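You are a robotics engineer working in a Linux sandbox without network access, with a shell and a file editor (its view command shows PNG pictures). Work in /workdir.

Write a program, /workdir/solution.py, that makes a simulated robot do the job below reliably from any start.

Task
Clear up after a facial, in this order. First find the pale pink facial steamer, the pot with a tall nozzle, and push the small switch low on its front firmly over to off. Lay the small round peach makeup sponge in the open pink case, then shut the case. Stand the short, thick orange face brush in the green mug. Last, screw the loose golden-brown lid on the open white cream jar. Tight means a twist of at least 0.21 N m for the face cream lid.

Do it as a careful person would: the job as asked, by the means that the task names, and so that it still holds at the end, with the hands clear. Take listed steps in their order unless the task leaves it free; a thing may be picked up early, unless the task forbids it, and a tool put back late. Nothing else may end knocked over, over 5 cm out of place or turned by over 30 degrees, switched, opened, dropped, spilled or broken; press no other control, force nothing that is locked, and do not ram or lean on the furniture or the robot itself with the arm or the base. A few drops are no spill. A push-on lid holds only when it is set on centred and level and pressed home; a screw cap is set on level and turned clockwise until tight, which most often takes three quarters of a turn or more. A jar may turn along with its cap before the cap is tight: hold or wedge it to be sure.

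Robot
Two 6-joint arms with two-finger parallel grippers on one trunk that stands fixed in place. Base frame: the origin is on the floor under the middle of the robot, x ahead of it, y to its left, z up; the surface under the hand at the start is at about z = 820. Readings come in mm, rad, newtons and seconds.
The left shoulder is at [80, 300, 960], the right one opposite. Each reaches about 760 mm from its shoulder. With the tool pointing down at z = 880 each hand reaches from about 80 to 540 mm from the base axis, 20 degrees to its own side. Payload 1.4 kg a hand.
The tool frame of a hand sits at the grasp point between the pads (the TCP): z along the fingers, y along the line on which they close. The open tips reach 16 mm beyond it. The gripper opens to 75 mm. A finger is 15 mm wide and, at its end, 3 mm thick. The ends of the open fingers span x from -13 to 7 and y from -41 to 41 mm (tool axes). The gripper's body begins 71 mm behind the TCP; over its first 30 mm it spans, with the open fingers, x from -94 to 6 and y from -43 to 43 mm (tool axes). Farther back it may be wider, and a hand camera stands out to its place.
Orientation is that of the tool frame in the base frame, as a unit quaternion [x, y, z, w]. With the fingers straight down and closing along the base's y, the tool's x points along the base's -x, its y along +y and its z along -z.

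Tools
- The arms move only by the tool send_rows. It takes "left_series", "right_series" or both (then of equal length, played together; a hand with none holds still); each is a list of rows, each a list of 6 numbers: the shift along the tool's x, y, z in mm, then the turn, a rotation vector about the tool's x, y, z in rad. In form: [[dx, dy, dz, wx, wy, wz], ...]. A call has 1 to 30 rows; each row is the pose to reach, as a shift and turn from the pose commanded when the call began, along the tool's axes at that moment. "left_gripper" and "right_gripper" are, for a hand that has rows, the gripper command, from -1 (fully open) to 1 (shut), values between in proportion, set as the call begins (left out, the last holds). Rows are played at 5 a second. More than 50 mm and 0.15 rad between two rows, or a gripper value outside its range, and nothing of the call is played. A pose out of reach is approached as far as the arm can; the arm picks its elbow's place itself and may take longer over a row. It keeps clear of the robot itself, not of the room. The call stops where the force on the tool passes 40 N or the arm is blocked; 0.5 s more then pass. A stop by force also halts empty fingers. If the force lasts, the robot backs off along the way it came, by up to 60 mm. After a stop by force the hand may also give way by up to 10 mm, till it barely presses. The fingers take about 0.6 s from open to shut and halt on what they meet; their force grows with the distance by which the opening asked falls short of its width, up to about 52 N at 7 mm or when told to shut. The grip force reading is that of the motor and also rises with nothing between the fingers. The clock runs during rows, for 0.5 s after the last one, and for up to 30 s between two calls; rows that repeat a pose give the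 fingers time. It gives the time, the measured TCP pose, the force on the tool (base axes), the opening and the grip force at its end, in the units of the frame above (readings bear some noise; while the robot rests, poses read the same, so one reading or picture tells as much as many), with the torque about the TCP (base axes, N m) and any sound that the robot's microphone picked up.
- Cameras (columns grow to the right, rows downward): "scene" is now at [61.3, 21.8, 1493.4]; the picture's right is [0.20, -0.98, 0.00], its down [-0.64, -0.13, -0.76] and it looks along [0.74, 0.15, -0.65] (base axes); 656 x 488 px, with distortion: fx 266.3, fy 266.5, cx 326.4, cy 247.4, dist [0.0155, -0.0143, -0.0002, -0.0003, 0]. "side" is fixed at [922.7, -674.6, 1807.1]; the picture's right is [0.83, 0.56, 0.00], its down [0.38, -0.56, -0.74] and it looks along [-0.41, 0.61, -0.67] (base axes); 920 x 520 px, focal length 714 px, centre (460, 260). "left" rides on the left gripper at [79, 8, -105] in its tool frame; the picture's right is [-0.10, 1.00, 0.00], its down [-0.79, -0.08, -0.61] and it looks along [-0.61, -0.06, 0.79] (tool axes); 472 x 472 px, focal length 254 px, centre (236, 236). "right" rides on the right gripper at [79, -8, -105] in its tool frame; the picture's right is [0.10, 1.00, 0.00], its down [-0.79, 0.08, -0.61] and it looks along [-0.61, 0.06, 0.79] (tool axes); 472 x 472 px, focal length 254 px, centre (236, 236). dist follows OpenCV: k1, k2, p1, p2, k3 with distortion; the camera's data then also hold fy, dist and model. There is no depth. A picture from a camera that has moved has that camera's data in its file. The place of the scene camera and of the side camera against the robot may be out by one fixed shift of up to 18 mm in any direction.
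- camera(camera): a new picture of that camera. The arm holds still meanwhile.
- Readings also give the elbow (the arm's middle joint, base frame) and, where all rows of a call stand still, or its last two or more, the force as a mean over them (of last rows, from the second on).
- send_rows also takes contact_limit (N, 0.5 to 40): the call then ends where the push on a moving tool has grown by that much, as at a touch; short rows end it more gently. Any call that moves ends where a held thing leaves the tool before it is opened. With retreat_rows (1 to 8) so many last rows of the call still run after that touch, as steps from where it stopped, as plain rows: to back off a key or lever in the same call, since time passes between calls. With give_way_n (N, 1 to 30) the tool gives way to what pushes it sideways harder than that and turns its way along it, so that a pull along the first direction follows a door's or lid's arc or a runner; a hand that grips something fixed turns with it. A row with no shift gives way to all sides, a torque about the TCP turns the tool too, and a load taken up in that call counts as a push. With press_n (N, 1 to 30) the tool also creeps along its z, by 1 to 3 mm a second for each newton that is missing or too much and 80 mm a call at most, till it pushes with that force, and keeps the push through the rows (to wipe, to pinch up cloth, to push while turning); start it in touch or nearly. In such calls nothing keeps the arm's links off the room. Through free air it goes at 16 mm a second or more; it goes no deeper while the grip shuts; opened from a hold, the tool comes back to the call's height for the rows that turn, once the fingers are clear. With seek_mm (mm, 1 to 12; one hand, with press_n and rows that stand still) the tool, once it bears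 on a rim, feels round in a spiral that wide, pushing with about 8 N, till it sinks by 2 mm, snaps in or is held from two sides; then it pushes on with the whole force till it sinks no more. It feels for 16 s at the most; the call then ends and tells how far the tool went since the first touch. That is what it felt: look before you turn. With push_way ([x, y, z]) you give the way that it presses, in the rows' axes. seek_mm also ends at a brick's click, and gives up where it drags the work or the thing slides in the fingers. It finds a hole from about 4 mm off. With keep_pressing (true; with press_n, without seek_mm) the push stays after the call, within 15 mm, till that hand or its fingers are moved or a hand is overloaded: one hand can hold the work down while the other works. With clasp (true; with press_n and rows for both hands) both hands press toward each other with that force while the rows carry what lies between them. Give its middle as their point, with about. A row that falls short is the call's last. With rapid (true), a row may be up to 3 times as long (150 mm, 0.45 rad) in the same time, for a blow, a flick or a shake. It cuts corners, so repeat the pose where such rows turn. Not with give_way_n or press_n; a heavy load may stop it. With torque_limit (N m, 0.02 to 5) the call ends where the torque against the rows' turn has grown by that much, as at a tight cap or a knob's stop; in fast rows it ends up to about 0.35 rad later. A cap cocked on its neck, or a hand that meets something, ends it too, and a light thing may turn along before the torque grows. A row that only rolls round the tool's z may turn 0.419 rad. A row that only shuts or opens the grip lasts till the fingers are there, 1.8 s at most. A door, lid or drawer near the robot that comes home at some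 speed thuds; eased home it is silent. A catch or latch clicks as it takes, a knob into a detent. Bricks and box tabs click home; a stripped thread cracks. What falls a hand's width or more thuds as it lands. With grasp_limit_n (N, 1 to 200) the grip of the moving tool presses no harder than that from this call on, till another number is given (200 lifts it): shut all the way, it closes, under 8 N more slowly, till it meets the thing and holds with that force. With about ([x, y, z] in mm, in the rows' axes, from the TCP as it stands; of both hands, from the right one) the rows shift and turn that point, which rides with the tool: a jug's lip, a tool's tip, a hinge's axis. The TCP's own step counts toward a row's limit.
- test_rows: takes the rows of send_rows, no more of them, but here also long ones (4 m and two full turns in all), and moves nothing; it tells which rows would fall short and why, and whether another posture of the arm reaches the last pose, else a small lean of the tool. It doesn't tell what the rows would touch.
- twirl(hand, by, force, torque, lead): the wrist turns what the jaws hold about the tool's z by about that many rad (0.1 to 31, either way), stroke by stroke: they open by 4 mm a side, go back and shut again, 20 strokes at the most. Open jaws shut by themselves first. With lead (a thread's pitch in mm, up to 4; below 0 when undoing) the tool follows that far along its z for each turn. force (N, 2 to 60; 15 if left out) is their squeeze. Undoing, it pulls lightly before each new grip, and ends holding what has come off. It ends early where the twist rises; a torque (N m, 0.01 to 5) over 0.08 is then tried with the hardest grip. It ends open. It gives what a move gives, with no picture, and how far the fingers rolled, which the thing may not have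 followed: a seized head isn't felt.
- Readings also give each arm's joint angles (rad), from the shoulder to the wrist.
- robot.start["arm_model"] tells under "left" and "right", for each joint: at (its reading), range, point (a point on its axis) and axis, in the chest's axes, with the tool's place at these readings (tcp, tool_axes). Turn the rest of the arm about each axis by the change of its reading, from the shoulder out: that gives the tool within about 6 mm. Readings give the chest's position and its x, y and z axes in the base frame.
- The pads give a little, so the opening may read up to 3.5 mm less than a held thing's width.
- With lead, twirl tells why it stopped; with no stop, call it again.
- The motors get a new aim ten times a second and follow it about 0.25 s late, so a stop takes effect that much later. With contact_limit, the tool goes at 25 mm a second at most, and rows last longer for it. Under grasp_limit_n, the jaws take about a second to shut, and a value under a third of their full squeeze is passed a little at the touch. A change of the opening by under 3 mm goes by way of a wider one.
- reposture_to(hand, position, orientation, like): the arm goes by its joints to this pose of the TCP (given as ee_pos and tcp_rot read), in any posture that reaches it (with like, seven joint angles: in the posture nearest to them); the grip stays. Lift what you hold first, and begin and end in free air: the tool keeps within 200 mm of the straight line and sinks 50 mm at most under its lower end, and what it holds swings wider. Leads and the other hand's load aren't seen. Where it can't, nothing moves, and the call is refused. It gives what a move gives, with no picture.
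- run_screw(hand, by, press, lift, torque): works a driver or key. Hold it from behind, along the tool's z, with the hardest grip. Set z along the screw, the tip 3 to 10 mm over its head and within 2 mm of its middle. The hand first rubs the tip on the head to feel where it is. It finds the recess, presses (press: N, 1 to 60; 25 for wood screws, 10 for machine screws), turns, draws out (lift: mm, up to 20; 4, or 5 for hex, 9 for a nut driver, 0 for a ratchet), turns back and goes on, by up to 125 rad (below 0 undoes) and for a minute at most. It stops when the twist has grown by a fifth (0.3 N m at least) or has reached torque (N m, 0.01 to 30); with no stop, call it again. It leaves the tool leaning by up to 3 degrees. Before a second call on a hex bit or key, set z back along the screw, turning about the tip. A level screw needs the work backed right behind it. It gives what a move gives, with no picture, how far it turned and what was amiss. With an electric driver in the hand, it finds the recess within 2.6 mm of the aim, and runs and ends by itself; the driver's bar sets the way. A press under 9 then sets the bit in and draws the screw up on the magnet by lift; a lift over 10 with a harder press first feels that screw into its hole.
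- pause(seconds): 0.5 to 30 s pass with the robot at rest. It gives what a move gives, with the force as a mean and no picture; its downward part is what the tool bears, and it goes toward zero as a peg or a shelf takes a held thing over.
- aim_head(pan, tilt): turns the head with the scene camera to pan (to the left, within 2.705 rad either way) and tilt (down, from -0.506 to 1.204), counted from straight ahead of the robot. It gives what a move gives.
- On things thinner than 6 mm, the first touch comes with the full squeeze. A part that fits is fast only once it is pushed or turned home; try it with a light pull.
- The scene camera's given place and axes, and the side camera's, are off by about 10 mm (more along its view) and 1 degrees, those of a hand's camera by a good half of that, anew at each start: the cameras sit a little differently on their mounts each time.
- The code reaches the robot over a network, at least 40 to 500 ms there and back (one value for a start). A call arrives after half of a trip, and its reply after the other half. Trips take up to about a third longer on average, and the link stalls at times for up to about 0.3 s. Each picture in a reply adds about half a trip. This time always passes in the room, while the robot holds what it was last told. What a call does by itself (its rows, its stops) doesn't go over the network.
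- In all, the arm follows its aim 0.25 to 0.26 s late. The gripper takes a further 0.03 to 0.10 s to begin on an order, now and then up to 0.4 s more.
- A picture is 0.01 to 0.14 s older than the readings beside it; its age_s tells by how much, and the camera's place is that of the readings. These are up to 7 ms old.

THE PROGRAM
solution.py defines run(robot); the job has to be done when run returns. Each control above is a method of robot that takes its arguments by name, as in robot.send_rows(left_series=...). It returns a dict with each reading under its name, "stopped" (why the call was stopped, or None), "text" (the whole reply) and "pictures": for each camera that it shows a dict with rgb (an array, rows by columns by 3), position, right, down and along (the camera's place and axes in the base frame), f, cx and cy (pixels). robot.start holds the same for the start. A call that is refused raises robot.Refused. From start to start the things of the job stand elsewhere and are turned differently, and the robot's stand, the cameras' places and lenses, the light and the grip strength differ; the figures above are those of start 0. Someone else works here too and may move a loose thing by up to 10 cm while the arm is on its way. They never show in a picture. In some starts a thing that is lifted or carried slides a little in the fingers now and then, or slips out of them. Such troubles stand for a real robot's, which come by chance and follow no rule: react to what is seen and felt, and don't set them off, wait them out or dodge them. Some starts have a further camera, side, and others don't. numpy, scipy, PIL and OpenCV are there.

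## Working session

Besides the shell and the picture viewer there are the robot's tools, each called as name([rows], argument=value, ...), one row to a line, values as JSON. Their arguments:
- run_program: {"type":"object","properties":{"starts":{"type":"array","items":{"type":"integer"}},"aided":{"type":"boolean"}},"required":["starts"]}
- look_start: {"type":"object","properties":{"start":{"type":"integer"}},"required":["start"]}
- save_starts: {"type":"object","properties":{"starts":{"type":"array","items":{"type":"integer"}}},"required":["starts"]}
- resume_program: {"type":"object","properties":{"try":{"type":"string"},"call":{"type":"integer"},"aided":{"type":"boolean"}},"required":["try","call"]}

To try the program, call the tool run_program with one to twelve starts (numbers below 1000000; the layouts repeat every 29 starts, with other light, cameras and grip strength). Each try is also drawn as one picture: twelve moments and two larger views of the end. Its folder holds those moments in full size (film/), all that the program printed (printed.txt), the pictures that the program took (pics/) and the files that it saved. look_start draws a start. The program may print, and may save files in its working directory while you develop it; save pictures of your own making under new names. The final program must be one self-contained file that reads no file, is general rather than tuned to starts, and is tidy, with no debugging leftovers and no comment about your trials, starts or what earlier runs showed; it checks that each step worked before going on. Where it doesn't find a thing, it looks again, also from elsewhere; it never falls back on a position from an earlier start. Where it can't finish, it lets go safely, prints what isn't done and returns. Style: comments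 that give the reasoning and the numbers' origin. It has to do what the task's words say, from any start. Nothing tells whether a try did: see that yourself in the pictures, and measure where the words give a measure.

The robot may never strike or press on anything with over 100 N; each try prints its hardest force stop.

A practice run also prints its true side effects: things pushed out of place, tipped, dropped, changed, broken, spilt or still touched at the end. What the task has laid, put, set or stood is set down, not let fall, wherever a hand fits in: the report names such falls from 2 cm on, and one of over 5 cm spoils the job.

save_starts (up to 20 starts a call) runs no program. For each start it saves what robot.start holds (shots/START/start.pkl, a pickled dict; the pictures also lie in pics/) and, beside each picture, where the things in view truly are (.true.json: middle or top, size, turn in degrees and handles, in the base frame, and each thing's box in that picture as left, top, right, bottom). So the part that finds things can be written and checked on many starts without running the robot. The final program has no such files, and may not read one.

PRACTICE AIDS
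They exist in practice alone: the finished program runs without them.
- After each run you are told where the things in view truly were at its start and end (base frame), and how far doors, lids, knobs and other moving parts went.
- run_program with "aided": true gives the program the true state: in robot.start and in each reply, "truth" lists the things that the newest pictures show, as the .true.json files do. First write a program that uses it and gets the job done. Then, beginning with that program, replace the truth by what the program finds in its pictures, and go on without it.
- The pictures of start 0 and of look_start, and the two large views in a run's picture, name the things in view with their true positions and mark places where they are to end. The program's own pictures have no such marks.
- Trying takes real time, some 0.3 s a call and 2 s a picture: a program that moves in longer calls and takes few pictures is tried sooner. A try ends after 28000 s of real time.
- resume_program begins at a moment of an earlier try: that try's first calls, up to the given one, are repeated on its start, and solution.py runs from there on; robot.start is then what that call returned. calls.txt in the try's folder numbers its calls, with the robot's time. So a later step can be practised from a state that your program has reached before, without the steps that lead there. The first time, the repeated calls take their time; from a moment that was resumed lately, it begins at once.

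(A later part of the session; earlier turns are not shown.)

```bash
cd /workdir && cat src/c_view.py src/d_find.py
```

```text
# ---------------------------------------------------------------------------------------------------- pictures

# Colours relative to the counter's, on the plane of log(R/G) and log(G/B), where shade makes no difference:
# hue and its tolerance in degrees, least and greatest saturation, least brightness.
COLOURS = {
    "sponge": (20, 22, 0.11, 0.55, 0.35), "brush": (26, 19, 0.36, 9, 0.2), "lid": (68, 26, 0.24, 9, 0.1),
    "mug": (163, 32, 0.13, 9, 0.15), "case": (-20, 24, 0.11, 1.2, 0.2), "steamer": (12, 32, 0.07, 0.7, 0.3),
    "switch": (16, 22, 0.22, 0.8, 0.2), "jar": (0, 999, -1, 0.13, 0.5),
}


def ramp(value, width):
    """A soft step from 0 to 1."""
    return np.clip(0.5 + value / width, 0, 1)


def blur(image, sigma):
    return cv2.GaussianBlur(image, (0, 0), sigma)


def sample(image, pixels):
    pixels = np.asarray(pixels, np.float32)
    flat = pixels.reshape(len(pixels), -1, 2)
    values = cv2.remap(image, flat[..., 0], flat[..., 1], cv2.INTER_LINEAR, borderMode=cv2.BORDER_REPLICATE)
    return values.reshape(pixels.shape[:-1] + image.shape[2:])


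def paint(image, polygon, value=1):
    cv2.fillPoly(image, [np.round(np.clip(polygon, -9e3, 9e3) * 8).astype(np.int32)], value, shift=3)


def grown(mask, pixels):
    return cv2.dilate(mask, cv2.getStructuringElement(cv2.MORPH_ELLIPSE, (2 * pixels + 1,) * 2))


def summit(before, at, after):
    """Where between three samples a peak really lies."""
    return np.clip(0.5 * (before - after) / np.minimum(before - 2 * at + after, -1e-9), -0.5, 0.5)


def camera_pose(picture):
    axes = np.array([picture["right"], picture["down"], picture["along"]]).T
    return np.array(picture["position"], float), Rotation.from_matrix(axes).as_matrix()


class View:
    """A picture with its lens.  `eye` is the camera's place and axes, `blind` marks the robot's own gripper."""

    def __init__(self, picture):
        self.rgb = picture["rgb"].astype(np.float32)
        self.size = np.array(self.rgb.shape[1::-1])
        self.focal = np.array([picture["f"], picture.get("fy", picture["f"])])
        self.centre = np.array([picture["cx"], picture["cy"]]) - 0.5  # counted from the first pixel's middle
        self.distortion = np.array(picture.get("dist", np.zeros(5)), float)
        self.eye = camera_pose(picture)
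        self.blind = np.zeros(self.rgb.shape[:2], np.uint8)

    def project(self, points, eye=None):
        position, axes = eye or self.eye
        local = (np.asarray(points, float) - position) @ axes
        flat = local[..., :2] / np.maximum(local[..., 2:], 5.0)
        r2 = np.minimum((flat * flat).sum(-1, keepdims=True), 2.5)  # the lens formula holds only inside the picture
        return flat * (1 + r2 * (self.distortion[0] + r2 * self.distortion[1])) * self.focal + self.centre

    def cast(self, pixel, height):
        """The point at a given height that a pixel shows."""
        flat = (np.reshape(pixel, (1, 1, 2)) - self.centre) / self.focal
        ray = self.eye[1] @ np.append(cv2.undistortPoints(flat, np.eye(3), self.distortion), 1)
        return self.eye[0] + ray * (height - self.eye[0][2]) / min(ray[2], -1e-3)

    def shows(self, pixels, hidden):
        within = (pixels > 3).all(-1) & (pixels < self.size - 4).all(-1)
        column, row = np.moveaxis(np.clip(np.round(pixels), 0, self.size - 1).astype(int), -1, 0)
        return within & (hidden[row, column] == 0)

    def balance(self, white=None):
        """Take out the camera's colour cast, by what is seen of the grey counter within the arms' reach."""
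        x, y = grid(np.arange(350, 700, 7), np.arange(-250, 520, 7))
        spots = self.project(np.column_stack([x, y, np.full(len(x), TABLE)]))
        spots = spots[self.shows(spots, self.blind)]
        if white is None:
            seen = sample(self.rgb, spots) if len(spots) > 100 else self.rgb[self.blind == 0]
            white = np.median(seen[seen[:, 1] >= np.percentile(seen[:, 1], 30)], axis=0)
        self.white = white
        level = blur(self.rgb + 4, 0.8) / (white + 4).astype(np.float32)
        red, green, blue = np.moveaxis(level, -1, 0)
        a, b = np.log(red / green), np.log(green / blue)
        self.hue, self.saturation, self.light = np.arctan2(b, a) / DEG, np.hypot(a, b), level.max(-1)
        # Shadows have edges of brightness only, so colour differences are given more weight.
        self.contrast = np.dstack([level.mean(-1), 2.5 * (red - green), 2.5 * (green - blue)])

    def colour(self, name):
        """How well each pixel has a thing's colour, from 0 to 1."""
        hue, spread, low, high, dark = COLOURS[name]
        off = abs((self.hue - hue + 180) % 360 - 180)
        return (ramp(spread - off, 10) * ramp(self.saturation - low, 0.05) * ramp(high - self.saturation, 0.06)
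                * ramp(self.light - dark, 0.1)).astype(np.float32)
# ------------------------------------------------------------------------------------------- matching outlines

LAYERED = ("jar", "switch")  # their first parts show against the later ones; other things show as one patch
# How far a fit may stray from its first guess.  Height and tilt are left some freedom because the camera's own
# pose is not yet exact.
FREEDOM = np.array([30, 30, 8, 0.03, 0.03, 0.3, 0.08])
NUDGE = np.array([0.1, 0.1, 0.1, 0.002, 0.002, 0.002, 0.002])


def hulls(view, name, pose):
    return [cv2.convexHull(view.project(part).astype(np.float32))[:, 0] for part in shape(name, pose)]


def silhouette(view, name, pose, corner, size):
    patch = np.zeros(size[::-1], np.float32)
    for index, hull in list(enumerate(hulls(view, name, pose)))[::-1]:
        paint(patch, hull - corner, float(name != "switch" or index > 0))  # the white rocker is a hole in its box
    return patch


class Sighting:
    """Points on a thing's expected outline, each with the nearest fitting edge in the picture."""

    def __init__(self, view, name, pose, hidden, colour, reach):
        self.view, self.name, self.pose, self.overlap = view, name, pose, 0.0
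        self.trace(hidden)
        self.weight = np.zeros(len(self.pixels))
        if len(self.pixels):
            self.snap(colour, reach)

    def trace(self, hidden):
        parts = [self.view.project(part).astype(np.float32) for part in shape(self.name, self.pose)]
        rings = [cv2.convexHull(part, returnPoints=False).ravel() for part in parts]
        first, rows = 0, []
        for index, (part, ring) in enumerate(zip(parts, rings)):
            side = part[np.roll(ring, -1)] - part[ring]
            run = np.append(0, np.cumsum(norm(side)))
            at = np.arange(0.5, run[-1], max(1.5, run[-1] / 90))
            k = np.searchsorted(run, at) - 1
            share = (at - run[k]) / (run[k + 1] - run[k])
            pixels = part[ring[k]] + share[:, None] * side[k]
            keep = self.view.shows(pixels, hidden)
            for other in range(index if self.name in LAYERED else len(parts)):
                if other != index:
                    hull = parts[other][rings[other]]
                    keep &= np.array([cv2.pointPolygonTest(hull, p.tolist(), True) < -0.7 for p in pixels], bool)
            sign = np.full(len(k), -1 if self.name == "switch" and index == 0 else 1)
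            outward = unit(side[k][:, ::-1] * [1, -1]) * sign[:, None]
            rows.append(np.column_stack([first + ring[k], first + np.roll(ring, -1)[k], share, pixels, outward])[keep])
            first += len(part)
        rows = np.vstack(rows)
        self.ends, self.share = rows[:, :2].astype(int), rows[:, 2:3]
        self.pixels, self.normals = rows[:, 3:5], rows[:, 5:]

    def snap(self, colour, reach):
        """Move each point along its normal to the sharpest edge that has the thing's colour on its inner side."""
        steps = np.arange(-reach - 3, reach + 3.1, 0.5)
        lines = self.pixels[:, None] + steps[:, None] * self.normals[:, None]
        aside = self.normals[:, None, ::-1] * [1, -1]
        profile = sum(sample(self.view.contrast, lines + k * aside) for k in (-1, 0, 1)) / 3
        slope = norm(profile[:, 6:-4] - profile[:, 4:-6])
        peak = (slope[:, 1:-1] >= slope[:, :-2]) & (slope[:, 1:-1] > slope[:, 2:])
        along = sample(colour, lines)
        inner, outer = (along[:, :-12] + along[:, 3:-9]) / 2, along[:, 12:]
        fits = inner if self.name == "jar" else np.clip(inner - outer, 0, 1)  # the jar is as grey as the counter
        score = peak * slope[:, 1:-1] * fits * np.exp(-0.5 * (steps[6:-6] / reach) ** 2)
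        rows, best = np.arange(len(score)), score.argmax(1)
        shift = steps[best + 6] + 0.5 * summit(*(slope[rows, best + k] for k in range(3)))
        self.pixels = self.pixels + shift[:, None] * self.normals
        self.weight = np.clip(score[rows, best] / 0.02 - 0.3, 0, 1)  # the counter's mottling stays under 0.01

    def points(self, pose):
        corners = np.vstack(shape(self.name, pose))
        return corners[self.ends[:, 0]] * (1 - self.share) + corners[self.ends[:, 1]] * self.share

    def misses(self, pose, eye=None):
        return ((self.view.project(self.points(pose), eye) - self.pixels) * self.normals).sum(-1)

    def slopes(self, pose, eye=None):
        base = self.misses(pose, eye)
        return np.column_stack([(self.misses(pose + d, eye) - base) / d.sum() for d in np.diag(NUDGE)])

    def trust(self, misses, scale=0.7):
        return self.weight / (1 + (misses / scale) ** 2) ** 2

    def settle(self, guess, freedom, scale):
        J = self.slopes(self.pose) * freedom
        for _ in range(3):
            misses = self.misses(self.pose)
            w = self.trust(misses, scale)
            step = np.linalg.solve(J.T @ (J * w[:, None]) + np.eye(7),
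                                   -J.T @ (w * misses) - (self.pose - guess) / freedom)
            self.pose = self.pose + step * freedom

    @property
    def support(self):
        """The share of the visible outline that lies on edges."""
        return (self.weight * (abs(self.misses(self.pose)) < 1.0)).mean() if len(self.weight) >= 12 else 0.0


def fit(view, name, guess, hidden, colour, freedom=FREEDOM):
    pose = guess
    for reach in (2, 2, 1.5) if name == "jar" else (7, 4, 2.5, 2):
        sighting = Sighting(view, name, pose, hidden, colour, reach)
        if sighting.weight.sum() < 8:
            return None
        sighting.settle(guess, freedom, reach / 2)
        pose = sighting.pose
    sighting.overlap = sighting.support if name == "jar" else slide(view, name, pose, hidden, colour, 0)[0]
    return sighting


def middle(name, pose):
    return place([0, 0, HEIGHT[name] / 2], pose)


def slide(view, name, pose, hidden, colour, reach):
    """Slide a thing's silhouette over the picture to where it best covers its colour: the overlap and the pose."""
    ring = np.vstack(hulls(view, name, pose))
    corner = np.floor(ring.min(0)).astype(int) - 5
    size = np.ceil(ring.max(0)).astype(int) + 6 - corner
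    if size.max() > 700:
        return 0.0, pose
    patch = silhouette(view, name, pose, corner, size)
    around = grown(patch, 4)
    window = tuple(map(int, size + 2 * reach))
    shift = np.float32([[1, 0, reach - corner[0]], [0, 1, reach - corner[1]]])
    seen = cv2.warpAffine((hidden == 0).astype(np.float32), shift, window)
    found = cv2.warpAffine(colour, shift, window) * seen
    both, expected, present = (cv2.matchTemplate(a, b, cv2.TM_CCORR) for a, b in
                               ((found, patch), (seen, patch), (found, around)))
    overlap = 2 * both / (np.maximum(expected, 0.3 * patch.sum()) + present + 5)
    row, column = np.unravel_index(overlap.argmax(), overlap.shape)
    centre = middle(name, pose)
    moved = pose.copy()
    moved[:3] += view.cast(view.project(centre) + [column - reach, row - reach], centre[2]) - centre
    return float(overlap.max()), moved


def patches(view, name, near, radius, colour):
    """Poses at which patches of a thing's colour and of about its size lie."""
    _, _, stats, centres = cv2.connectedComponentsWithStats((colour > 0.5).astype(np.uint8))
    found = []
    for area, pixel in zip(stats[1:, cv2.CC_STAT_AREA], centres[1:]):
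        if area < 25:
            continue
        pose, centre = near.copy(), np.vstack(shape(name, near)).mean(0)
        pose[:3] += view.cast(pixel, centre[2]) - centre
        if norm(pose[:2] - near[:2]) < radius:
            ratio = area / (1 + max(map(cv2.contourArea, hulls(view, name, pose))))
            if 0.15 < ratio < 8:
                found.append((abs(math.log(ratio)), pose))
    return [pose for _, pose in sorted(found, key=lambda item: item[0])[:5]]


def rims(view, near, radius, hidden, colour):
    """Poses at which the jar's outlines lie on edges: it has no colour to be found by."""
    gx, gy = (cv2.Sobel(view.contrast[..., 0], cv2.CV_32F, *d) / 8 * (hidden == 0) for d in ((1, 0), (0, 1)))
    slope, found = np.dstack([gx, gy]), []
    tile = 50.0  # within this much the outline keeps its form
    count = math.ceil(radius / tile - 0.5)
    for offset in np.column_stack(grid(*[np.arange(-count, count + 1) * tile] * 2)):
        pose = near + np.append(offset, np.zeros(5))
        if norm(offset) > radius + tile / 2 or not view.shows(view.project(middle("jar", pose)), view.blind * 0):
            continue
        outline = Sighting(view, "jar", pose, view.blind * 0, colour, 1)
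        if len(outline.ends) < 20:
            continue
        step = np.clip(norm(pose[:3] - view.eye[0]) / view.focal[0], 1.0, 2.5)
        shifts = np.column_stack(grid(*[np.arange(-tile / 2, tile / 2, step)] * 2, [0.0]))
        pixels, normals = view.project(outline.points(pose)[::2] + shifts[:, None]), outline.normals[::2]
        g = sample(slope, pixels)
        across, along = abs((g * normals).sum(-1)), abs((g * normals[:, ::-1] * [1, -1]).sum(-1))
        score = np.clip((across - 1.5 * along) / 0.02, -0.3, 1).mean(1)
        score *= sample(colour, pixels - 3 * normals).mean(1) ** 2
        for _ in range(3):  # its nested rings also match one another
            best = shifts[score.argmax()]
            found.append((score.max(), pose + np.append(best, np.zeros(4))))
            score[norm(shifts - best) < 3] = 0
    return [pose for _, pose in sorted(found, key=lambda item: -item[0])[:5]]


def attitudes(name, pose):
    """The ways in which a thing can have come to rest at a place."""
    turns = np.arange(0, 360, 15) * DEG
    if name == "case":
        return [np.array([*pose[:5], turn, pose[6]]) for turn in turns]
    if name == "brush":
        centre = middle(name, pose)
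        lying = [np.array([*(centre - heading(turn) * HEIGHT[name] / 2)[:2], TABLE + 15.5, 0, 92 * DEG, turn, 0])
                 for turn in turns]
        return lying if abs(pose[4]) > 1 else [pose]
    return [pose]


def find(view, name, near, radius, hidden, turned=False, freedom=FREEDOM):
    """The best sighting of a thing within a radius of a pose, or None.  With `turned` any attitude is tried."""
    colour = view.colour(name) * (hidden == 0)
    if name == "jar":
        guesses = rims(view, near, radius, hidden, colour)
    else:
        seeds = [near] + patches(view, name, near, radius, colour)
        seeds = [pose for seed in seeds for pose in (attitudes(name, seed) if turned else [seed])]
        slid = sorted((slide(view, name, pose, hidden, colour, 25) for pose in seeds), key=lambda item: -item[0])
        guesses = [pose for overlap, pose in slid[:4 if turned else 2] if overlap > max(0.4, slid[0][0] - 0.1)]
    sightings = [fit(view, name, guess, hidden, colour, freedom) for guess in guesses]
    sightings = [s for s in sightings if s and s.overlap > 0.55 and s.support > 0.4
                 and norm((middle(name, s.pose) - middle(name, near))[:2]) < radius]
    return max(sightings, key=lambda s: s.overlap + s.support, default=None)


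# The outline of one finger as its camera sees it, in the tool frame with the jaws shut; fitted to pictures.
FINGER = np.array([[5, 31, -66], [7, 6.6, -12.5], [7, 1.5, 16], [7, 0, 16], [-4, 0, 15], [-41, 0, -30], [-80, 0, -66]])
PALM = np.array([[12, -90, -59], [12, 90, -59], [50, 90, -110], [50, -90, -110]])


def finger(width, side):
    return (FINGER + [0, width / 2, 0]) * [1, side, 1]


def fingertip(view, mount, width, side):
    """Where a fingertip is in the picture, to within 30 px of where the mount puts it; None if it is unclear."""
    outline = view.project(finger(width, side), mount)
    corner = np.round(outline[2]).astype(int) - [14, 8]
    fine = np.ones((128, 116), np.float32)
    paint(fine, (outline - corner + 0.5) * 4 - 0.5, 0)
    template = blur(cv2.resize(fine, (29, 32), interpolation=cv2.INTER_AREA), 0.9)
    x, y = corner - 30
    light = view.rgb[y:y + 92, x:x + 89].max(-1)
    match = cv2.matchTemplate(np.minimum(light, np.median(light[:60])), template, cv2.TM_CCOEFF_NORMED)
    row, column = np.add(np.unravel_index(match[1:-1, 1:-1].argmax(), (59, 59)), 1)
    shift = [column + summit(*match[row, column - 1:column + 2]), row + summit(*match[row - 1:row + 2, column])]
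    return outline[2] + shift - 30 if match[row, column] > 0.93 else None
```

```bash
cd /workdir && cat src/e_belief.py src/f_arm.py
```

```text
# ------------------------------------------------------------------------------------------------------ belief

ON_COUNTER = np.array([40, 40, 0.4, 0.004, 0.004, 0.5, 0.03])  # the spread of a pose that was just found
SHOVED = np.array([60, 60, 0, 0, 0, 0.6, 0])  # what another person's hand can do to it


class Belief:
    """A Kalman filter over named blocks of numbers: the things' poses and the errors of arms and cameras."""

    def __init__(self):
        self.slots, self.mean, self.covariance = {}, np.zeros(0), np.zeros((0, 0))

    def __contains__(self, name):
        return name in self.slots

    def __getitem__(self, name):
        return self.mean[self.slots[name]]

    def spread(self, name):
        return np.sqrt(np.diag(self.covariance)[self.slots[name]])

    def put(self, name, value, spread):
        if name not in self:
            self.slots[name] = len(self.mean) + np.arange(len(value))
            self.mean, self.covariance = np.pad(self.mean, (0, len(value))), np.pad(self.covariance, (0, len(value)))
        self.fade(name, 0, spread)
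        self.mean[self.slots[name]] = value

    def fade(self, name, keep, spread):
        """Shrink a block toward zero by the factor `keep`, and add fresh uncertainty."""
        slot, factor = self.slots[name], np.ones(len(self.mean))
        factor[slot] = keep
        self.mean, self.covariance = self.mean * factor, self.covariance * np.outer(factor, factor)
        self.covariance[slot, slot] += np.square(spread) + 1e-12

    def solve(self, slopes, misses, loose=()):
        """Weigh misses of unit variance against the belief: the new mean and covariance, and the surprise."""
        root = np.linalg.cholesky(self.covariance + 1e-12 * np.eye(len(self.mean)))
        for name in loose:
            root = np.hstack([root, np.eye(len(root))[:, self.slots[name]] * SHOVED])
        A = slopes @ root
        inverse = np.linalg.inv(np.eye(A.shape[1]) + A.T @ A)
        z = -inverse @ A.T @ misses
        return self.mean + root @ z, root @ inverse @ root.T, z @ z + norm(misses + A @ z) ** 2

    def measure(self, name, misses_of):
        """Learn from misses (in units of their noise) that depend on one block alone."""
        value, misses = self[name], misses_of(self[name])
        slopes = np.zeros((len(misses), len(self.mean)))
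        slopes[:, self.slots[name]] = np.column_stack([misses_of(value + d) - misses
                                                       for d in 1e-4 * np.eye(len(value))]) / 1e-4
        self.mean, self.covariance, _ = self.solve(slopes, misses)

    def linearise(self, at, camera, eye_of, sightings):
        errors = at[self.slots[camera]]
        eye, others = eye_of(errors), [eye_of(errors + d) for d in 1e-4 * np.eye(len(errors))]
        rows = []
        for s in sightings:
            pose = at[self.slots[s.name]]
            points, misses, slopes = s.points(pose), s.misses(pose, eye), np.zeros((len(s.pixels), len(at)))
            pixels = np.array([s.view.project(points, other) for other in others]) - s.view.project(points, eye)
            slopes[:, self.slots[camera]] = (pixels * s.normals).sum(-1).T / 1e-4
            slopes[:, self.slots[s.name]] = s.slopes(pose, eye)
            # Neighbouring edge points err together: an outline counts as ten points, each good to 0.3 px and
            # 0.3 mm, and as a whole it may look 0.3 px too fat or thin.
            noise = math.hypot(0.3, 0.3 * s.view.focal[0] / norm(points.mean(0) - eye[0]))
            weight = s.trust(s.misses(s.pose))
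            weight = np.sqrt(weight * min(1, 10 / weight.sum())) / noise
            row = np.column_stack([slopes, misses + slopes @ (self.mean - at)]) * weight[:, None]
            share = 1 - 1 / math.sqrt(1 + (0.3 * norm(weight)) ** 2)
            rows.append(row - share * np.outer(unit(weight), unit(weight) @ row))
        rows = np.vstack(rows)
        return rows[:, :-1], rows[:, -1]

    def absorb(self, camera, eye_of, sightings):
        """Learn from one picture's sightings.  Returns the names of things that must have been moved."""
        at, moved = self.mean.copy(), []
        for s in sightings:
            at[self.slots[s.name]] = s.pose
        system = self.linearise(at, camera, eye_of, sightings)
        while len(moved) < len(sightings):
            surprise, name = min((self.solve(*system, moved + [s.name])[2], s.name)
                                 for s in sightings if s.name not in moved)
            if self.solve(*system, moved)[2] - surprise < 20:  # chance gives about 3
                break
            moved.append(name)
        system = self.linearise(self.solve(*system, moved)[0], camera, eye_of, sightings)
        self.mean, self.covariance, _ = self.solve(*system, moved)
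        return moved
# -------------------------------------------------------------------------------------------------------- arms

# An arm's errors: each joint's fixed offset, each joint's play, the give of three joints under the arm's weight,
# a shift of the whole arm, and the shift and turn of the camera on its mount.
OFFSET, PLAY, GIVE, SHIFT, MOUNT = slice(0, 6), slice(6, 12), slice(12, 15), slice(15, 18), slice(18, 24)
PLAY_SPREAD = np.array([0.1, 0.1, 0.1, 0.2, 0.25, 0.3]) * DEG
ARM_SPREAD = np.concatenate([np.array([1, 1, 1, 2, 2, 2]) * DEG, PLAY_SPREAD, [0.5 * DEG] * 3, [2] * 3, [5] * 3,
                             [0.5 * DEG] * 3])
# Each joint is a spring to its aim, with dry friction.  The springs (N m a radian) were measured by pressing on
# the counter, the lead that an aim needs to move its joint by small steps to and fro.
STIFFNESS = np.array([80.0, 80, 80, 10, 10, 10])
STICTION = np.array([0.12, 0.6, 0.3, 0.25, 0.2, 0.2]) * DEG
TIP = np.array([0.0, 0.0, 16.0])


class Arm:
    """One arm.  Its callers speak of true poses; readings and commands are converted here."""

    def __init__(self, robot, side, belief):
        self.robot, self.side, self.belief = robot, side, belief
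        self.chain = Chain(robot.start["arm_model"][side], np.array(robot.start["chest position"]))
        self.read(robot.start)
        position, axes = camera_pose(robot.start["pictures"][side])
        self.mount = self.reading[1].T @ (position - self.reading[0]), self.reading[1].T @ axes
        self.aim, self.q_at_picture, self.tips_seen, self.held = self.q, self.q, 0, None
        belief.put(side, np.zeros(len(ARM_SPREAD)), ARM_SPREAD)

    def read(self, reply):
        self.reading = (np.array(reply[self.side + "_ee_pos"], float),
                        Rotation.from_quat(reply[self.side + "_tcp_rot"]).as_matrix())
        self.q = self.chain.solve(*self.reading)[0]
        self.width, self.force = reply[self.side + "_width"], np.array(reply[self.side + "_wrist_force"])
        self.torque = np.array(reply[self.side + "_ft_torque"])

    @staticmethod
    def bias(q, errors):
        """True joint angles less read ones.  The give grows with the lever of what hangs on a joint."""
        upper, fore, hand = math.cos(q[1]), math.cos(q[1] - q[2]), math.sin(q[1] - q[2] - q[3])
        levers = np.array([upper + 0.6 * fore + 0.3 * hand, fore + 0.5 * hand, hand])
        return errors[OFFSET] + errors[PLAY] + np.concatenate([[0], errors[GIVE] * levers, [0, 0]])

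    def angles(self):
        return self.q + self.bias(self.q, self.belief[self.side])

    def pose(self, errors=None):
        errors = self.belief[self.side] if errors is None else errors
        p, R = self.chain.pose(self.q + self.bias(self.q, errors))
        return p + errors[SHIFT], R

    def mounted(self, errors):
        return self.mount[0] + errors[MOUNT][:3], rot(errors[MOUNT][3:]) @ self.mount[1]

    def eye(self, errors, pose=None):
        (p, R), (position, axes) = pose or self.pose(errors), self.mounted(errors)
        return p + R @ position, R @ axes

    def view(self, reply=None):
        """A picture from the hand's camera.  The first ones with open jaws also tell how the camera is mounted."""
        view = View((reply or self.robot.camera(camera=self.side))["pictures"][self.side])
        keep = np.ones(len(ARM_SPREAD))
        keep[PLAY] = np.exp(-0.1 - abs(self.q - self.q_at_picture) / 0.3)  # play changes as a joint travels
        self.belief.fade(self.side, keep, ARM_SPREAD * np.sqrt(1 - keep ** 2))
        self.q_at_picture = self.q
        if self.tips_seen < 3 and self.width > 70:
            tips = [fingertip(view, self.mounted(self.belief[self.side]), self.width, side) for side in (-1, 1)]
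            if all(tip is not None for tip in tips):
                model = [finger(self.width, side)[2] for side in (-1, 1)]
                self.belief.measure(self.side, lambda e: (view.project(model, self.mounted(e)) - tips).ravel() / 0.8)
                self.tips_seen += 1
        errors = self.belief[self.side]
        for outline in (finger(self.width, -1), finger(self.width, 1), PALM):
            paint(view.blind, view.project(outline, self.mounted(errors)))
        view.blind, view.eye = grown(view.blind, 4 if self.tips_seen else 15), self.eye(errors)
        view.balance()
        return view

    def reaches(self, p, R):
        """Which poses the arm can take, with enough to spare for the arm's errors and its sag."""
        q, spare = self.chain.solve(p, R)
        return (spare > 4) & (self.chain.slack(q) > 3 * DEG)

    def play(self, poses, width=None, push=None, at=TIP):
        """Move through true poses, a row each.

        Each joint's aim leads by its friction.  With `push` it leads also by as much as bends the joint's spring
        till the tool's point `at` exerts that force (one force, or one for each row).
        """
        errors, aims = self.belief[self.side], []
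        goals = [self.chain.solve(p - errors[SHIFT], R)[0] for p, R in poses]
        goals = [q - self.bias(q, errors) for q in goals]
        if push is None:
            last, lead, forces = self.q, np.clip(self.aim - self.q, -STICTION, STICTION), np.zeros((len(goals), 3))
        else:
            last, lead, forces = goals[0], np.zeros(6), np.broadcast_to(push, (len(goals), 3))
        for goal, force in zip(goals, forces):
            moves = abs(goal - last) > 0.06 * DEG
            last, lead = np.where(moves, goal, last), np.where(moves, STICTION * np.sign(goal - last), lead)
            aims.append(goal + lead + self.chain.torques(goal, at, force) / STIFFNESS)
        reply = self.send(aims + aims[-1:] * 2, width)  # two rows at rest let the arm catch up before it is read
        if push is None:  # what is still missing is friction or sag, and the next move makes it good
            self.aim = self.q + np.clip(self.aim - self.q, -STICTION, STICTION)
        return reply

    def send(self, aims, width=None, **options):
        """Send joint aims as rows, which count from the last aim.  The reply's "heard" holds all sounds."""
        if width is not None:
            options[self.side + "_gripper"] = float(np.clip(1 - width / 37.5, -1, 1))
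        rows, heard = [self.aim], ""
        for aim in aims:
            p, R = self.chain.pose([rows[-1], aim])
            count = math.ceil(max(norm(p[1] - p[0]) / 42, norm(rotvec(R[1] @ R[0].T)) / 0.125, 1))
            rows += list(np.linspace(rows[-1], aim, count + 1)[1:])
        for first in range(0, len(rows) - 1, 24):  # 24 rows turn by under half a turn
            p, R = self.chain.pose(rows[first:first + 25])
            series = np.hstack([(p[1:] - p[0]) @ R[0], rotvec(R[0].T @ R[1:])]).tolist()
            reply = self.robot.send_rows(**{self.side + "_series": series}, **options)
            self.read(reply)
            self.aim = self.q if reply["stopped"] else rows[first + len(series)]
            heard += str(reply.get("heard") or "")
            if reply["stopped"]:
                break
        return {**reply, "heard": heard}

    def line(self, p, R=None, step=20.0, **options):
        return self.play(between(self.pose(), (p, self.pose()[1] if R is None else R), step), **options)

    def shift(self, by, **options):
        return self.line(self.pose()[0] + by, **options)

    def settle(self, p, R, tolerance=1.0, step=12.0, **options):
        """Go straight to a pose and correct till the readings agree; friction leaves a move 2 to 8 mm short."""
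        for _ in range(6):
            reply = self.line(p, R, step, **options)
            now, axes = self.pose()
            if reply["stopped"] or (norm(now - p) < tolerance and norm(rotvec(axes @ R.T)) < tolerance * DEG):
                break
        return reply

    def jaws(self, width, **options):
        return self.send([self.aim] * 4, width, **options)

    def follow(self, corners, pace=1.0, **options):
        """Move through joint angles, starting and ending gently."""
        q = polyline(corners, 0.01)
        p, R = self.chain.pose(q)
        turn = norm(rotvec(R[1:] @ R[:-1].transpose(0, 2, 1)))
        rows = np.append(0, np.cumsum(np.maximum(norm(np.diff(p, axis=0)) / 36, turn / 0.11))) / pace
        count = math.ceil(rows[-1]) + 3
        speed = np.minimum(1, np.minimum(np.arange(count) + 1, count - np.arange(count)) / 3)
        picked = np.minimum(np.searchsorted(rows, np.cumsum(speed) / speed.sum() * rows[-1]), len(q) - 1)
        return self.play(list(zip(p[picked] + self.belief[self.side][SHIFT], R[picked])), **options)


def between(start, end, step):
    """Evenly spaced poses from one (left out) to another."""
    (p0, R0), (p, R) = start, end
    turn = rotvec(R @ R0.T)
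    count = math.ceil(max(norm(p - p0) / step, norm(turn) / 0.1, 1))
    return [(p0 + t * (p - p0), rot(t * turn) @ R0) for t in np.arange(1, count + 1) / count]


def polyline(corners, step):
    legs = [np.linspace(a, b, math.ceil(abs(b - a).max() / step) + 1, endpoint=False)
            for a, b in zip(corners, corners[1:])]
    return np.vstack(legs + [corners[-1]])
```

```bash
cd /workdir && cat src/g_room.py src/h_bench.py
```

```text
# --------------------------------------------------------------------------------------------------- clearance

def hand_points(width):
    """Points (x, y, z, radius) in the tool frame that cover the fingers, the gripper's body and its camera."""
    rows = []
    for z in (16, 11, 5, -2, -10, -19, -28, -38, -48, -58, -66):
        back = np.interp(z, [-60, -47, -35, -20, 0, 16], [-94, -88, -57, -41, -23, -8])
        thick = np.interp(z, [-66, -12, 16], [31, 7, 2.5])
        across = np.linspace(back, 7, math.ceil((7 - back) / (6 if z > -15 else 14)) + 1)
        rows += [[x, side * (width / 2 + thick), z, 0] for x in across for side in (-1, 1)]
        rows += [[x, side * (width / 2 + thick / 3), z, 0] for x in (back, 7) for side in (-1, 1) if z < -15]
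    rows += [[x, y, z, 10] for x in np.linspace(-84, -2, 6) for y in np.linspace(-37, 37, 5) for z in (-70, -90)]
    rows += [[-44, 0, z, 36] for z in (-115, -140, -166)]
    rows += [[x, 0, -120, 10] for x in (5, 25, 45, 65)] + [[87, 0, -114, 27]]
    return np.array(rows, float)


class Solid:
    """An upright prism with rounded corners, hollow if it has a wall."""

    def __init__(self, foot, axes, half, corner, height, wall=None):
        self.foot, self.axes, self.half, self.corner = foot, axes, np.array(half, float), corner
        self.height, self.wall = height, wall

    def distance(self, points):
        local = (points - self.foot) @ self.axes
        q = abs(local[..., :2]) - self.half + self.corner
        side = norm(np.maximum(q, 0)) + np.minimum(q.max(-1), 0) - self.corner
        if self.wall:
            side = abs(side + self.wall / 2) - self.wall / 2
        above = abs(local[..., 2] - self.height / 2) - self.height / 2
        return np.hypot(np.maximum(side, 0), np.maximum(above, 0)) + np.minimum(np.maximum(side, above), 0)


def solids(name, pose):
    axes = attitude(pose)

    def post(radius, low, high, x=0.0, y=0.0, wall=None):
        return Solid(place([x, y, low], pose), axes, [radius] * 2, radius, high - low, wall)

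    if name == "case":
        lid_axes = axes @ rot([-pose[6], 0, 0])
        return [Solid(pose[:3], axes, [CASE_L, CASE_W], 16, CASE_H, 3),
                Solid(place(swung([0, -1.5, 36], pose[6]), pose), lid_axes, [CASE_L, CASE_W + 1.5], 16, 4.5)]
    if name == "mug":  # the handle, 35 mm deep and lower than the rim, may point any way
        return [post(MUG_R, 0, MUG_H, wall=4), post(MUG_R + 35, 0, MUG_H - 12, wall=38)]
    if name == "brush":
        return [post(15.5, 0, 55), post(10.6, 55, 118)]
    if name == "steamer":  # the pot, and the nozzle behind it with its overhanging spout
        return [post(58, 0, 115, 82, -5), post(30, 0, 260, 150, -5), post(45, 190, 260, 125, -5)]
    if name == "switch":
        return [Solid(place([17, -5, 0], pose), axes, [14, 30], 4, 29)]
    return [post({"sponge": SPONGE_R, "lid": LID_R, "jar": JAR_R}[name], 0, HEIGHT[name])]


def clearance(arm, p, R, width, obstacles, load=None, floor=TABLE):
    """For each tool pose, the least gap between arm, hand or load and the obstacles or the counter."""
    cloud = hand_points(width) if load is None else np.vstack([hand_points(width), load])
    _, _, elbow, joint, _ = arm.chain.links(arm.chain.solve(p, R)[0])
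    forearm = np.stack([joint + t * (elbow - joint) for t in (0, 0.15, 0.3, 0.5)], 1)
    points = np.concatenate([p[:, None] + cloud[:, :3] @ R.transpose(0, 2, 1), forearm], 1)
    radius = np.append(cloud[:, 3], [48, 42, 38, 38])
    gap = (points[..., 2] - floor - radius).min(1)
    for solid in obstacles:
        near = norm(p[:, :2] - solid.foot[:2]) < 380
        if near.any():
            gap[near] = np.minimum(gap[near], (solid.distance(points[near]) - radius).min(1))
    return gap


def orientations(leans, tilts=(0,), spacing=10):
    """Tool axes for every azimuth: leaned about the closing line, with that line tilted out of level."""
    azimuth, lean, tilt = (a * DEG for a in grid(np.arange(0, 360, spacing), leans, tilts))
    return about_z(azimuth) @ rot(np.outer(tilt, [1, 0, 0])) @ tool_axes(0.0, lean), lean, tilt


def strain(arm, p, R):
    """A cost for postures near the end of the reach or near a joint's stop."""
    q, spare = arm.chain.solve(p, R)
    return np.exp(-np.maximum(spare, 0) / 8) + np.exp(-np.maximum(arm.chain.slack(q), 0) / (8 * DEG)) \
        + 0.15 * (q[..., 4] ** 2 + 0.3 * q[..., 5] ** 2)


def cramped(gap, least, ample):
    """A cost for a gap: endless below the least, none from the ample one on."""
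    return np.where(gap < least, np.inf, 3 * np.clip((ample - gap) / (ample - least), 0, 1) ** 2)


def cheapest(cost, extra, batch=24):
    """The least of cost + extra(indices), and its index.  `extra` is slow and never negative."""
    order, best = np.argsort(cost), (np.inf, 0)
    for first in range(0, len(order), batch):
        chunk = order[first:first + batch]
        chunk = chunk[cost[chunk] < best[0]]
        if not len(chunk):
            break
        total = cost[chunk] + extra(chunk)
        best = min(best, (total.min(), chunk[total.argmin()]))
    return best


class Plan:
    """A tool pose at a thing, and the straight way out of it.  `spot` is the thing's place when it was planned."""

    def __init__(self, cost=np.inf, arm=None, p=None, R=None, out=None, spot=None):
        self.cost, self.arm, self.p, self.R, self.out, self.spot = cost, arm, p, R, out, spot


def plan_contact(arm, p, R, out, cost, width, obstacles, spot, least=2.0, ample=12.0, floor=TABLE - 8):
    """The cheapest of some contact poses that the arm reaches, and enters with room to spare.

    The counter is taken as lower than it is, since fingertips are meant to come near it.
    """
    reachable = arm.reaches(p, R) & arm.reaches(p + out, R)
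    cost = np.where(reachable, cost + strain(arm, p, R) + 0.5 * strain(arm, p + out, R), np.inf)

    def tightness(k):
        gap = clearance(arm, p[k], R[k], width, obstacles, floor=floor)
        for share in (0.25, 0.5, 0.75, 1):
            free = np.flatnonzero(gap >= least)
            gap[free] = np.minimum(gap[free], clearance(arm, (p[k] + share * out[k])[free], R[k][free], width,
                                                        obstacles, floor=floor))
        return cramped(gap, least, ample)

    total, k = cheapest(cost, tightness)
    return Plan(total, arm, p[k], R[k], out[k], spot) if total < np.inf else Plan()
# ------------------------------------------------------------------------------------------- the place of work

OPEN = 75.0
SCENE_SPREAD = np.array([10, 10, 14, 1.2 * DEG, 1.2 * DEG, 1.2 * DEG])  # from the brief


class Grip:
    """A thing in the hand.  Its pose is kept as if the hand were still at `frame`, where it took the thing."""

    def __init__(self, name, pose, frame):
        self.name, self.pose, self.frame = name, pose, frame

    def in_tool(self, points):
        return (points - self.frame[0]) @ self.frame[1]

    def point(self, height):
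        return self.in_tool(place([0, 0, height], self.pose))

    def axis(self):
        return attitude(self.pose)[:, 2] @ self.frame[1]

    def cloud(self):
        points = self.in_tool(np.vstack(shape(self.name, self.pose))[::5])
        return np.column_stack([points, np.zeros(len(points))])


class Bench:
    """The two arms and what is known of the things."""

    def __init__(self, robot):
        self.robot, self.belief = robot, Belief()
        self.arms = [Arm(robot, side, self.belief) for side in ("left", "right")]
        self.belief.put("scene", np.zeros(6), SCENE_SPREAD)
        self.known = set()  # things that stand on the counter by themselves, at a place that is known
        self.parked, self.last_view = set(), None

    def __getitem__(self, name):
        return self.belief[name]

    def obstacles(self, *but):
        return [solid for name in self.known - set(but) for solid in solids(name, self[name])]

    # Looking

    def cover(self, view, name):
        """The pixels in which a thing can't show, for the gripper or a nearer thing."""
        def depth(thing):
            return norm(middle(thing, self[thing]) - view.eye[0])

        mask = np.zeros_like(view.blind)
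        for other in self.known - {name, "switch"}:
            ahead = ((np.vstack(shape(other, self[other])) - view.eye[0]) @ view.eye[1][:, 2]).min() > 10
            if name in self.known and ahead and depth(other) < depth(name) and (name, other) != ("switch", "steamer"):
                for hull in hulls(view, other, self[other]):
                    paint(mask, hull)
        return grown(mask, 2) | view.blind

    def learn(self, view, camera, eye_of, wanted, lost):
        """Match a picture against all that should show in it.  Returns the names of the things that were seen.

        `wanted` things are looked for as far as someone may have shoved them, `lost` ones everywhere in reach.
        """
        sightings = []
        for name in sorted(self.known | set(lost)):
            hidden, sighting = self.cover(view, name), None
            if name in self.known and view.shows(view.project(middle(name, self[name])), hidden):
                sighting = find(view, name, self[name], 45, hidden)
            if not sighting and name in wanted and name in self.known:
                sighting = find(view, name, self[name], 150, hidden)
            if not sighting and name in lost:
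                hinge = self[name][6] if name in self.belief else 100 * DEG * (name == "case")
                sighting = find(view, name, standing(520, 180, 0, hinge), 520, view.blind, turned=True)
                if sighting:
                    self.enter(name, sighting.pose)
            if sighting:
                sightings.append(sighting)
        if sightings:
            self.belief.absorb(camera, eye_of, sightings)
        view.eye, self.last_view = eye_of(self[camera]), view
        return {s.name for s in sightings}

    def enter(self, name, pose):
        """Take note of a thing that rests on the counter."""
        lying = abs(pose[4]) > 1
        self.belief.put(name, [*pose[:2], TABLE + 15.5 * lying, 0, 92 * DEG * lying, *pose[5:]],
                        ON_COUNTER + np.array([0, 0, 3, 0, 0.05, 0, 0]) * lying)
        self.known.add(name)

    def overview(self, lost=()):
        """Look with the head's camera, the arms out of its way."""
        for arm in self.arms:
            self.park(arm)
        view = View(self.robot.camera(camera="scene")["pictures"]["scene"])
        position, axes = view.eye

        def eye_of(errors):
            return position + errors[:3], axes @ rot(errors[3:])

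        view.eye = eye_of(self["scene"])
        view.balance()
        return self.learn(view, "scene", eye_of, self.known, lost)

    def look(self, arm, *wanted, lost=()):
        """Look with a hand's camera.  A held thing is measured too, and counts as seen only if it is still there."""
        view, seen, grip = arm.view(), set(), arm.held
        if grip:
            view.eye = arm.eye(self[arm.side], grip.frame)
            # The pads keep it centred and square to their closing line; it can slide and swing between them.
            sighting = find(view, grip.name, grip.pose, 40, view.blind, freedom=np.array([6, 6, 6, .06, .06, .06, 1e-3]))
            if sighting:
                grip.pose, seen = sighting.pose, {grip.name}
            mask = np.zeros_like(view.blind)
            for hull in hulls(view, grip.name, grip.pose):
                paint(mask, hull)
            view.blind, view.eye = view.blind | grown(mask, 3), arm.eye(self[arm.side])
        return seen | self.learn(view, arm.side, arm.eye, wanted, lost)

    # Moving about

    def posture(self, arm, swing, radius=300.0, height=1030.0):
        """A raised posture, drawn in, with the arm's plane swung away from straight ahead to its own side."""
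        azimuth = math.copysign(swing, arm.chain.foot[1])
        return np.append((arm.chain.foot + radius * heading(azimuth))[:2], height), tool_axes(azimuth, 12 * DEG)

    def park(self, arm):
        if arm not in self.parked:
            self.travel(arm, *self.posture(arm, 0))
            arm.follow([arm.angles(), arm.chain.solve(*self.posture(arm, 85 * DEG, 255))[0]])
            self.parked.add(arm)

    def travel(self, arm, p, R, width=None):
        """Go to a pose by the lowest way that keeps clear of the things.  Only one arm is out at a time."""
        if arm in self.parked:
            for other in self.arms:
                self.park(other)
            arm.follow([arm.angles(), arm.chain.solve(*self.posture(arm, 0))[0]])
            self.parked.remove(arm)
        load, obstacles = arm.held and arm.held.cloud(), self.obstacles()

        def gaps(q):  # the counter counts as 35 mm higher, for low clutter that isn't looked for
            return clearance(arm, *arm.chain.pose(q), max(arm.width, width or 0), obstacles, load, TABLE + 35)

        def raised(p, R):
            inward = unit((arm.chain.foot - p) * [1, 1, 0])
            for height in (0, 35, 70, 110, 160):
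                spots = p + height * (UP + np.outer([0, 0.3, 0.6, 1, 1.5], inward))
                reached = arm.reaches(spots, np.tile(R, (len(spots), 1, 1))) | (height == 0)
                if reached.any():
                    yield height, arm.chain.solve(spots[reached.argmax()], R)[0]

        ups, downs = list(raised(*arm.pose())), list(raised(p, R))
        start, end = ups[0][1], downs[0][1]
        first, last = gaps(np.array([start, end])) - 3
        best = (-np.inf, None)
        for _, corners in sorted(((h0 + h1, [start, a, b, end]) for h0, a in ups for h1, b in downs),
                                 key=lambda way: way[0]):
            q = polyline(corners, 0.04)
            track = arm.chain.pose(q)[0]
            # 30 mm of room are asked for, but less near the ends, which may lie close to things.
            need = np.minimum(30, np.minimum(first + 0.25 * norm(track - track[0]), last + 0.25 * norm(track - p)))
            best = max(best, ((gaps(q) - need).min(), corners), key=lambda way: way[0])
            if best[0] >= 0:
                break
        if best[0] < -18:
            raise Trouble("there is no clear way for the hand")
        return arm.follow(best[1], 0.7 if arm.held else 1.0, width=width)
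```

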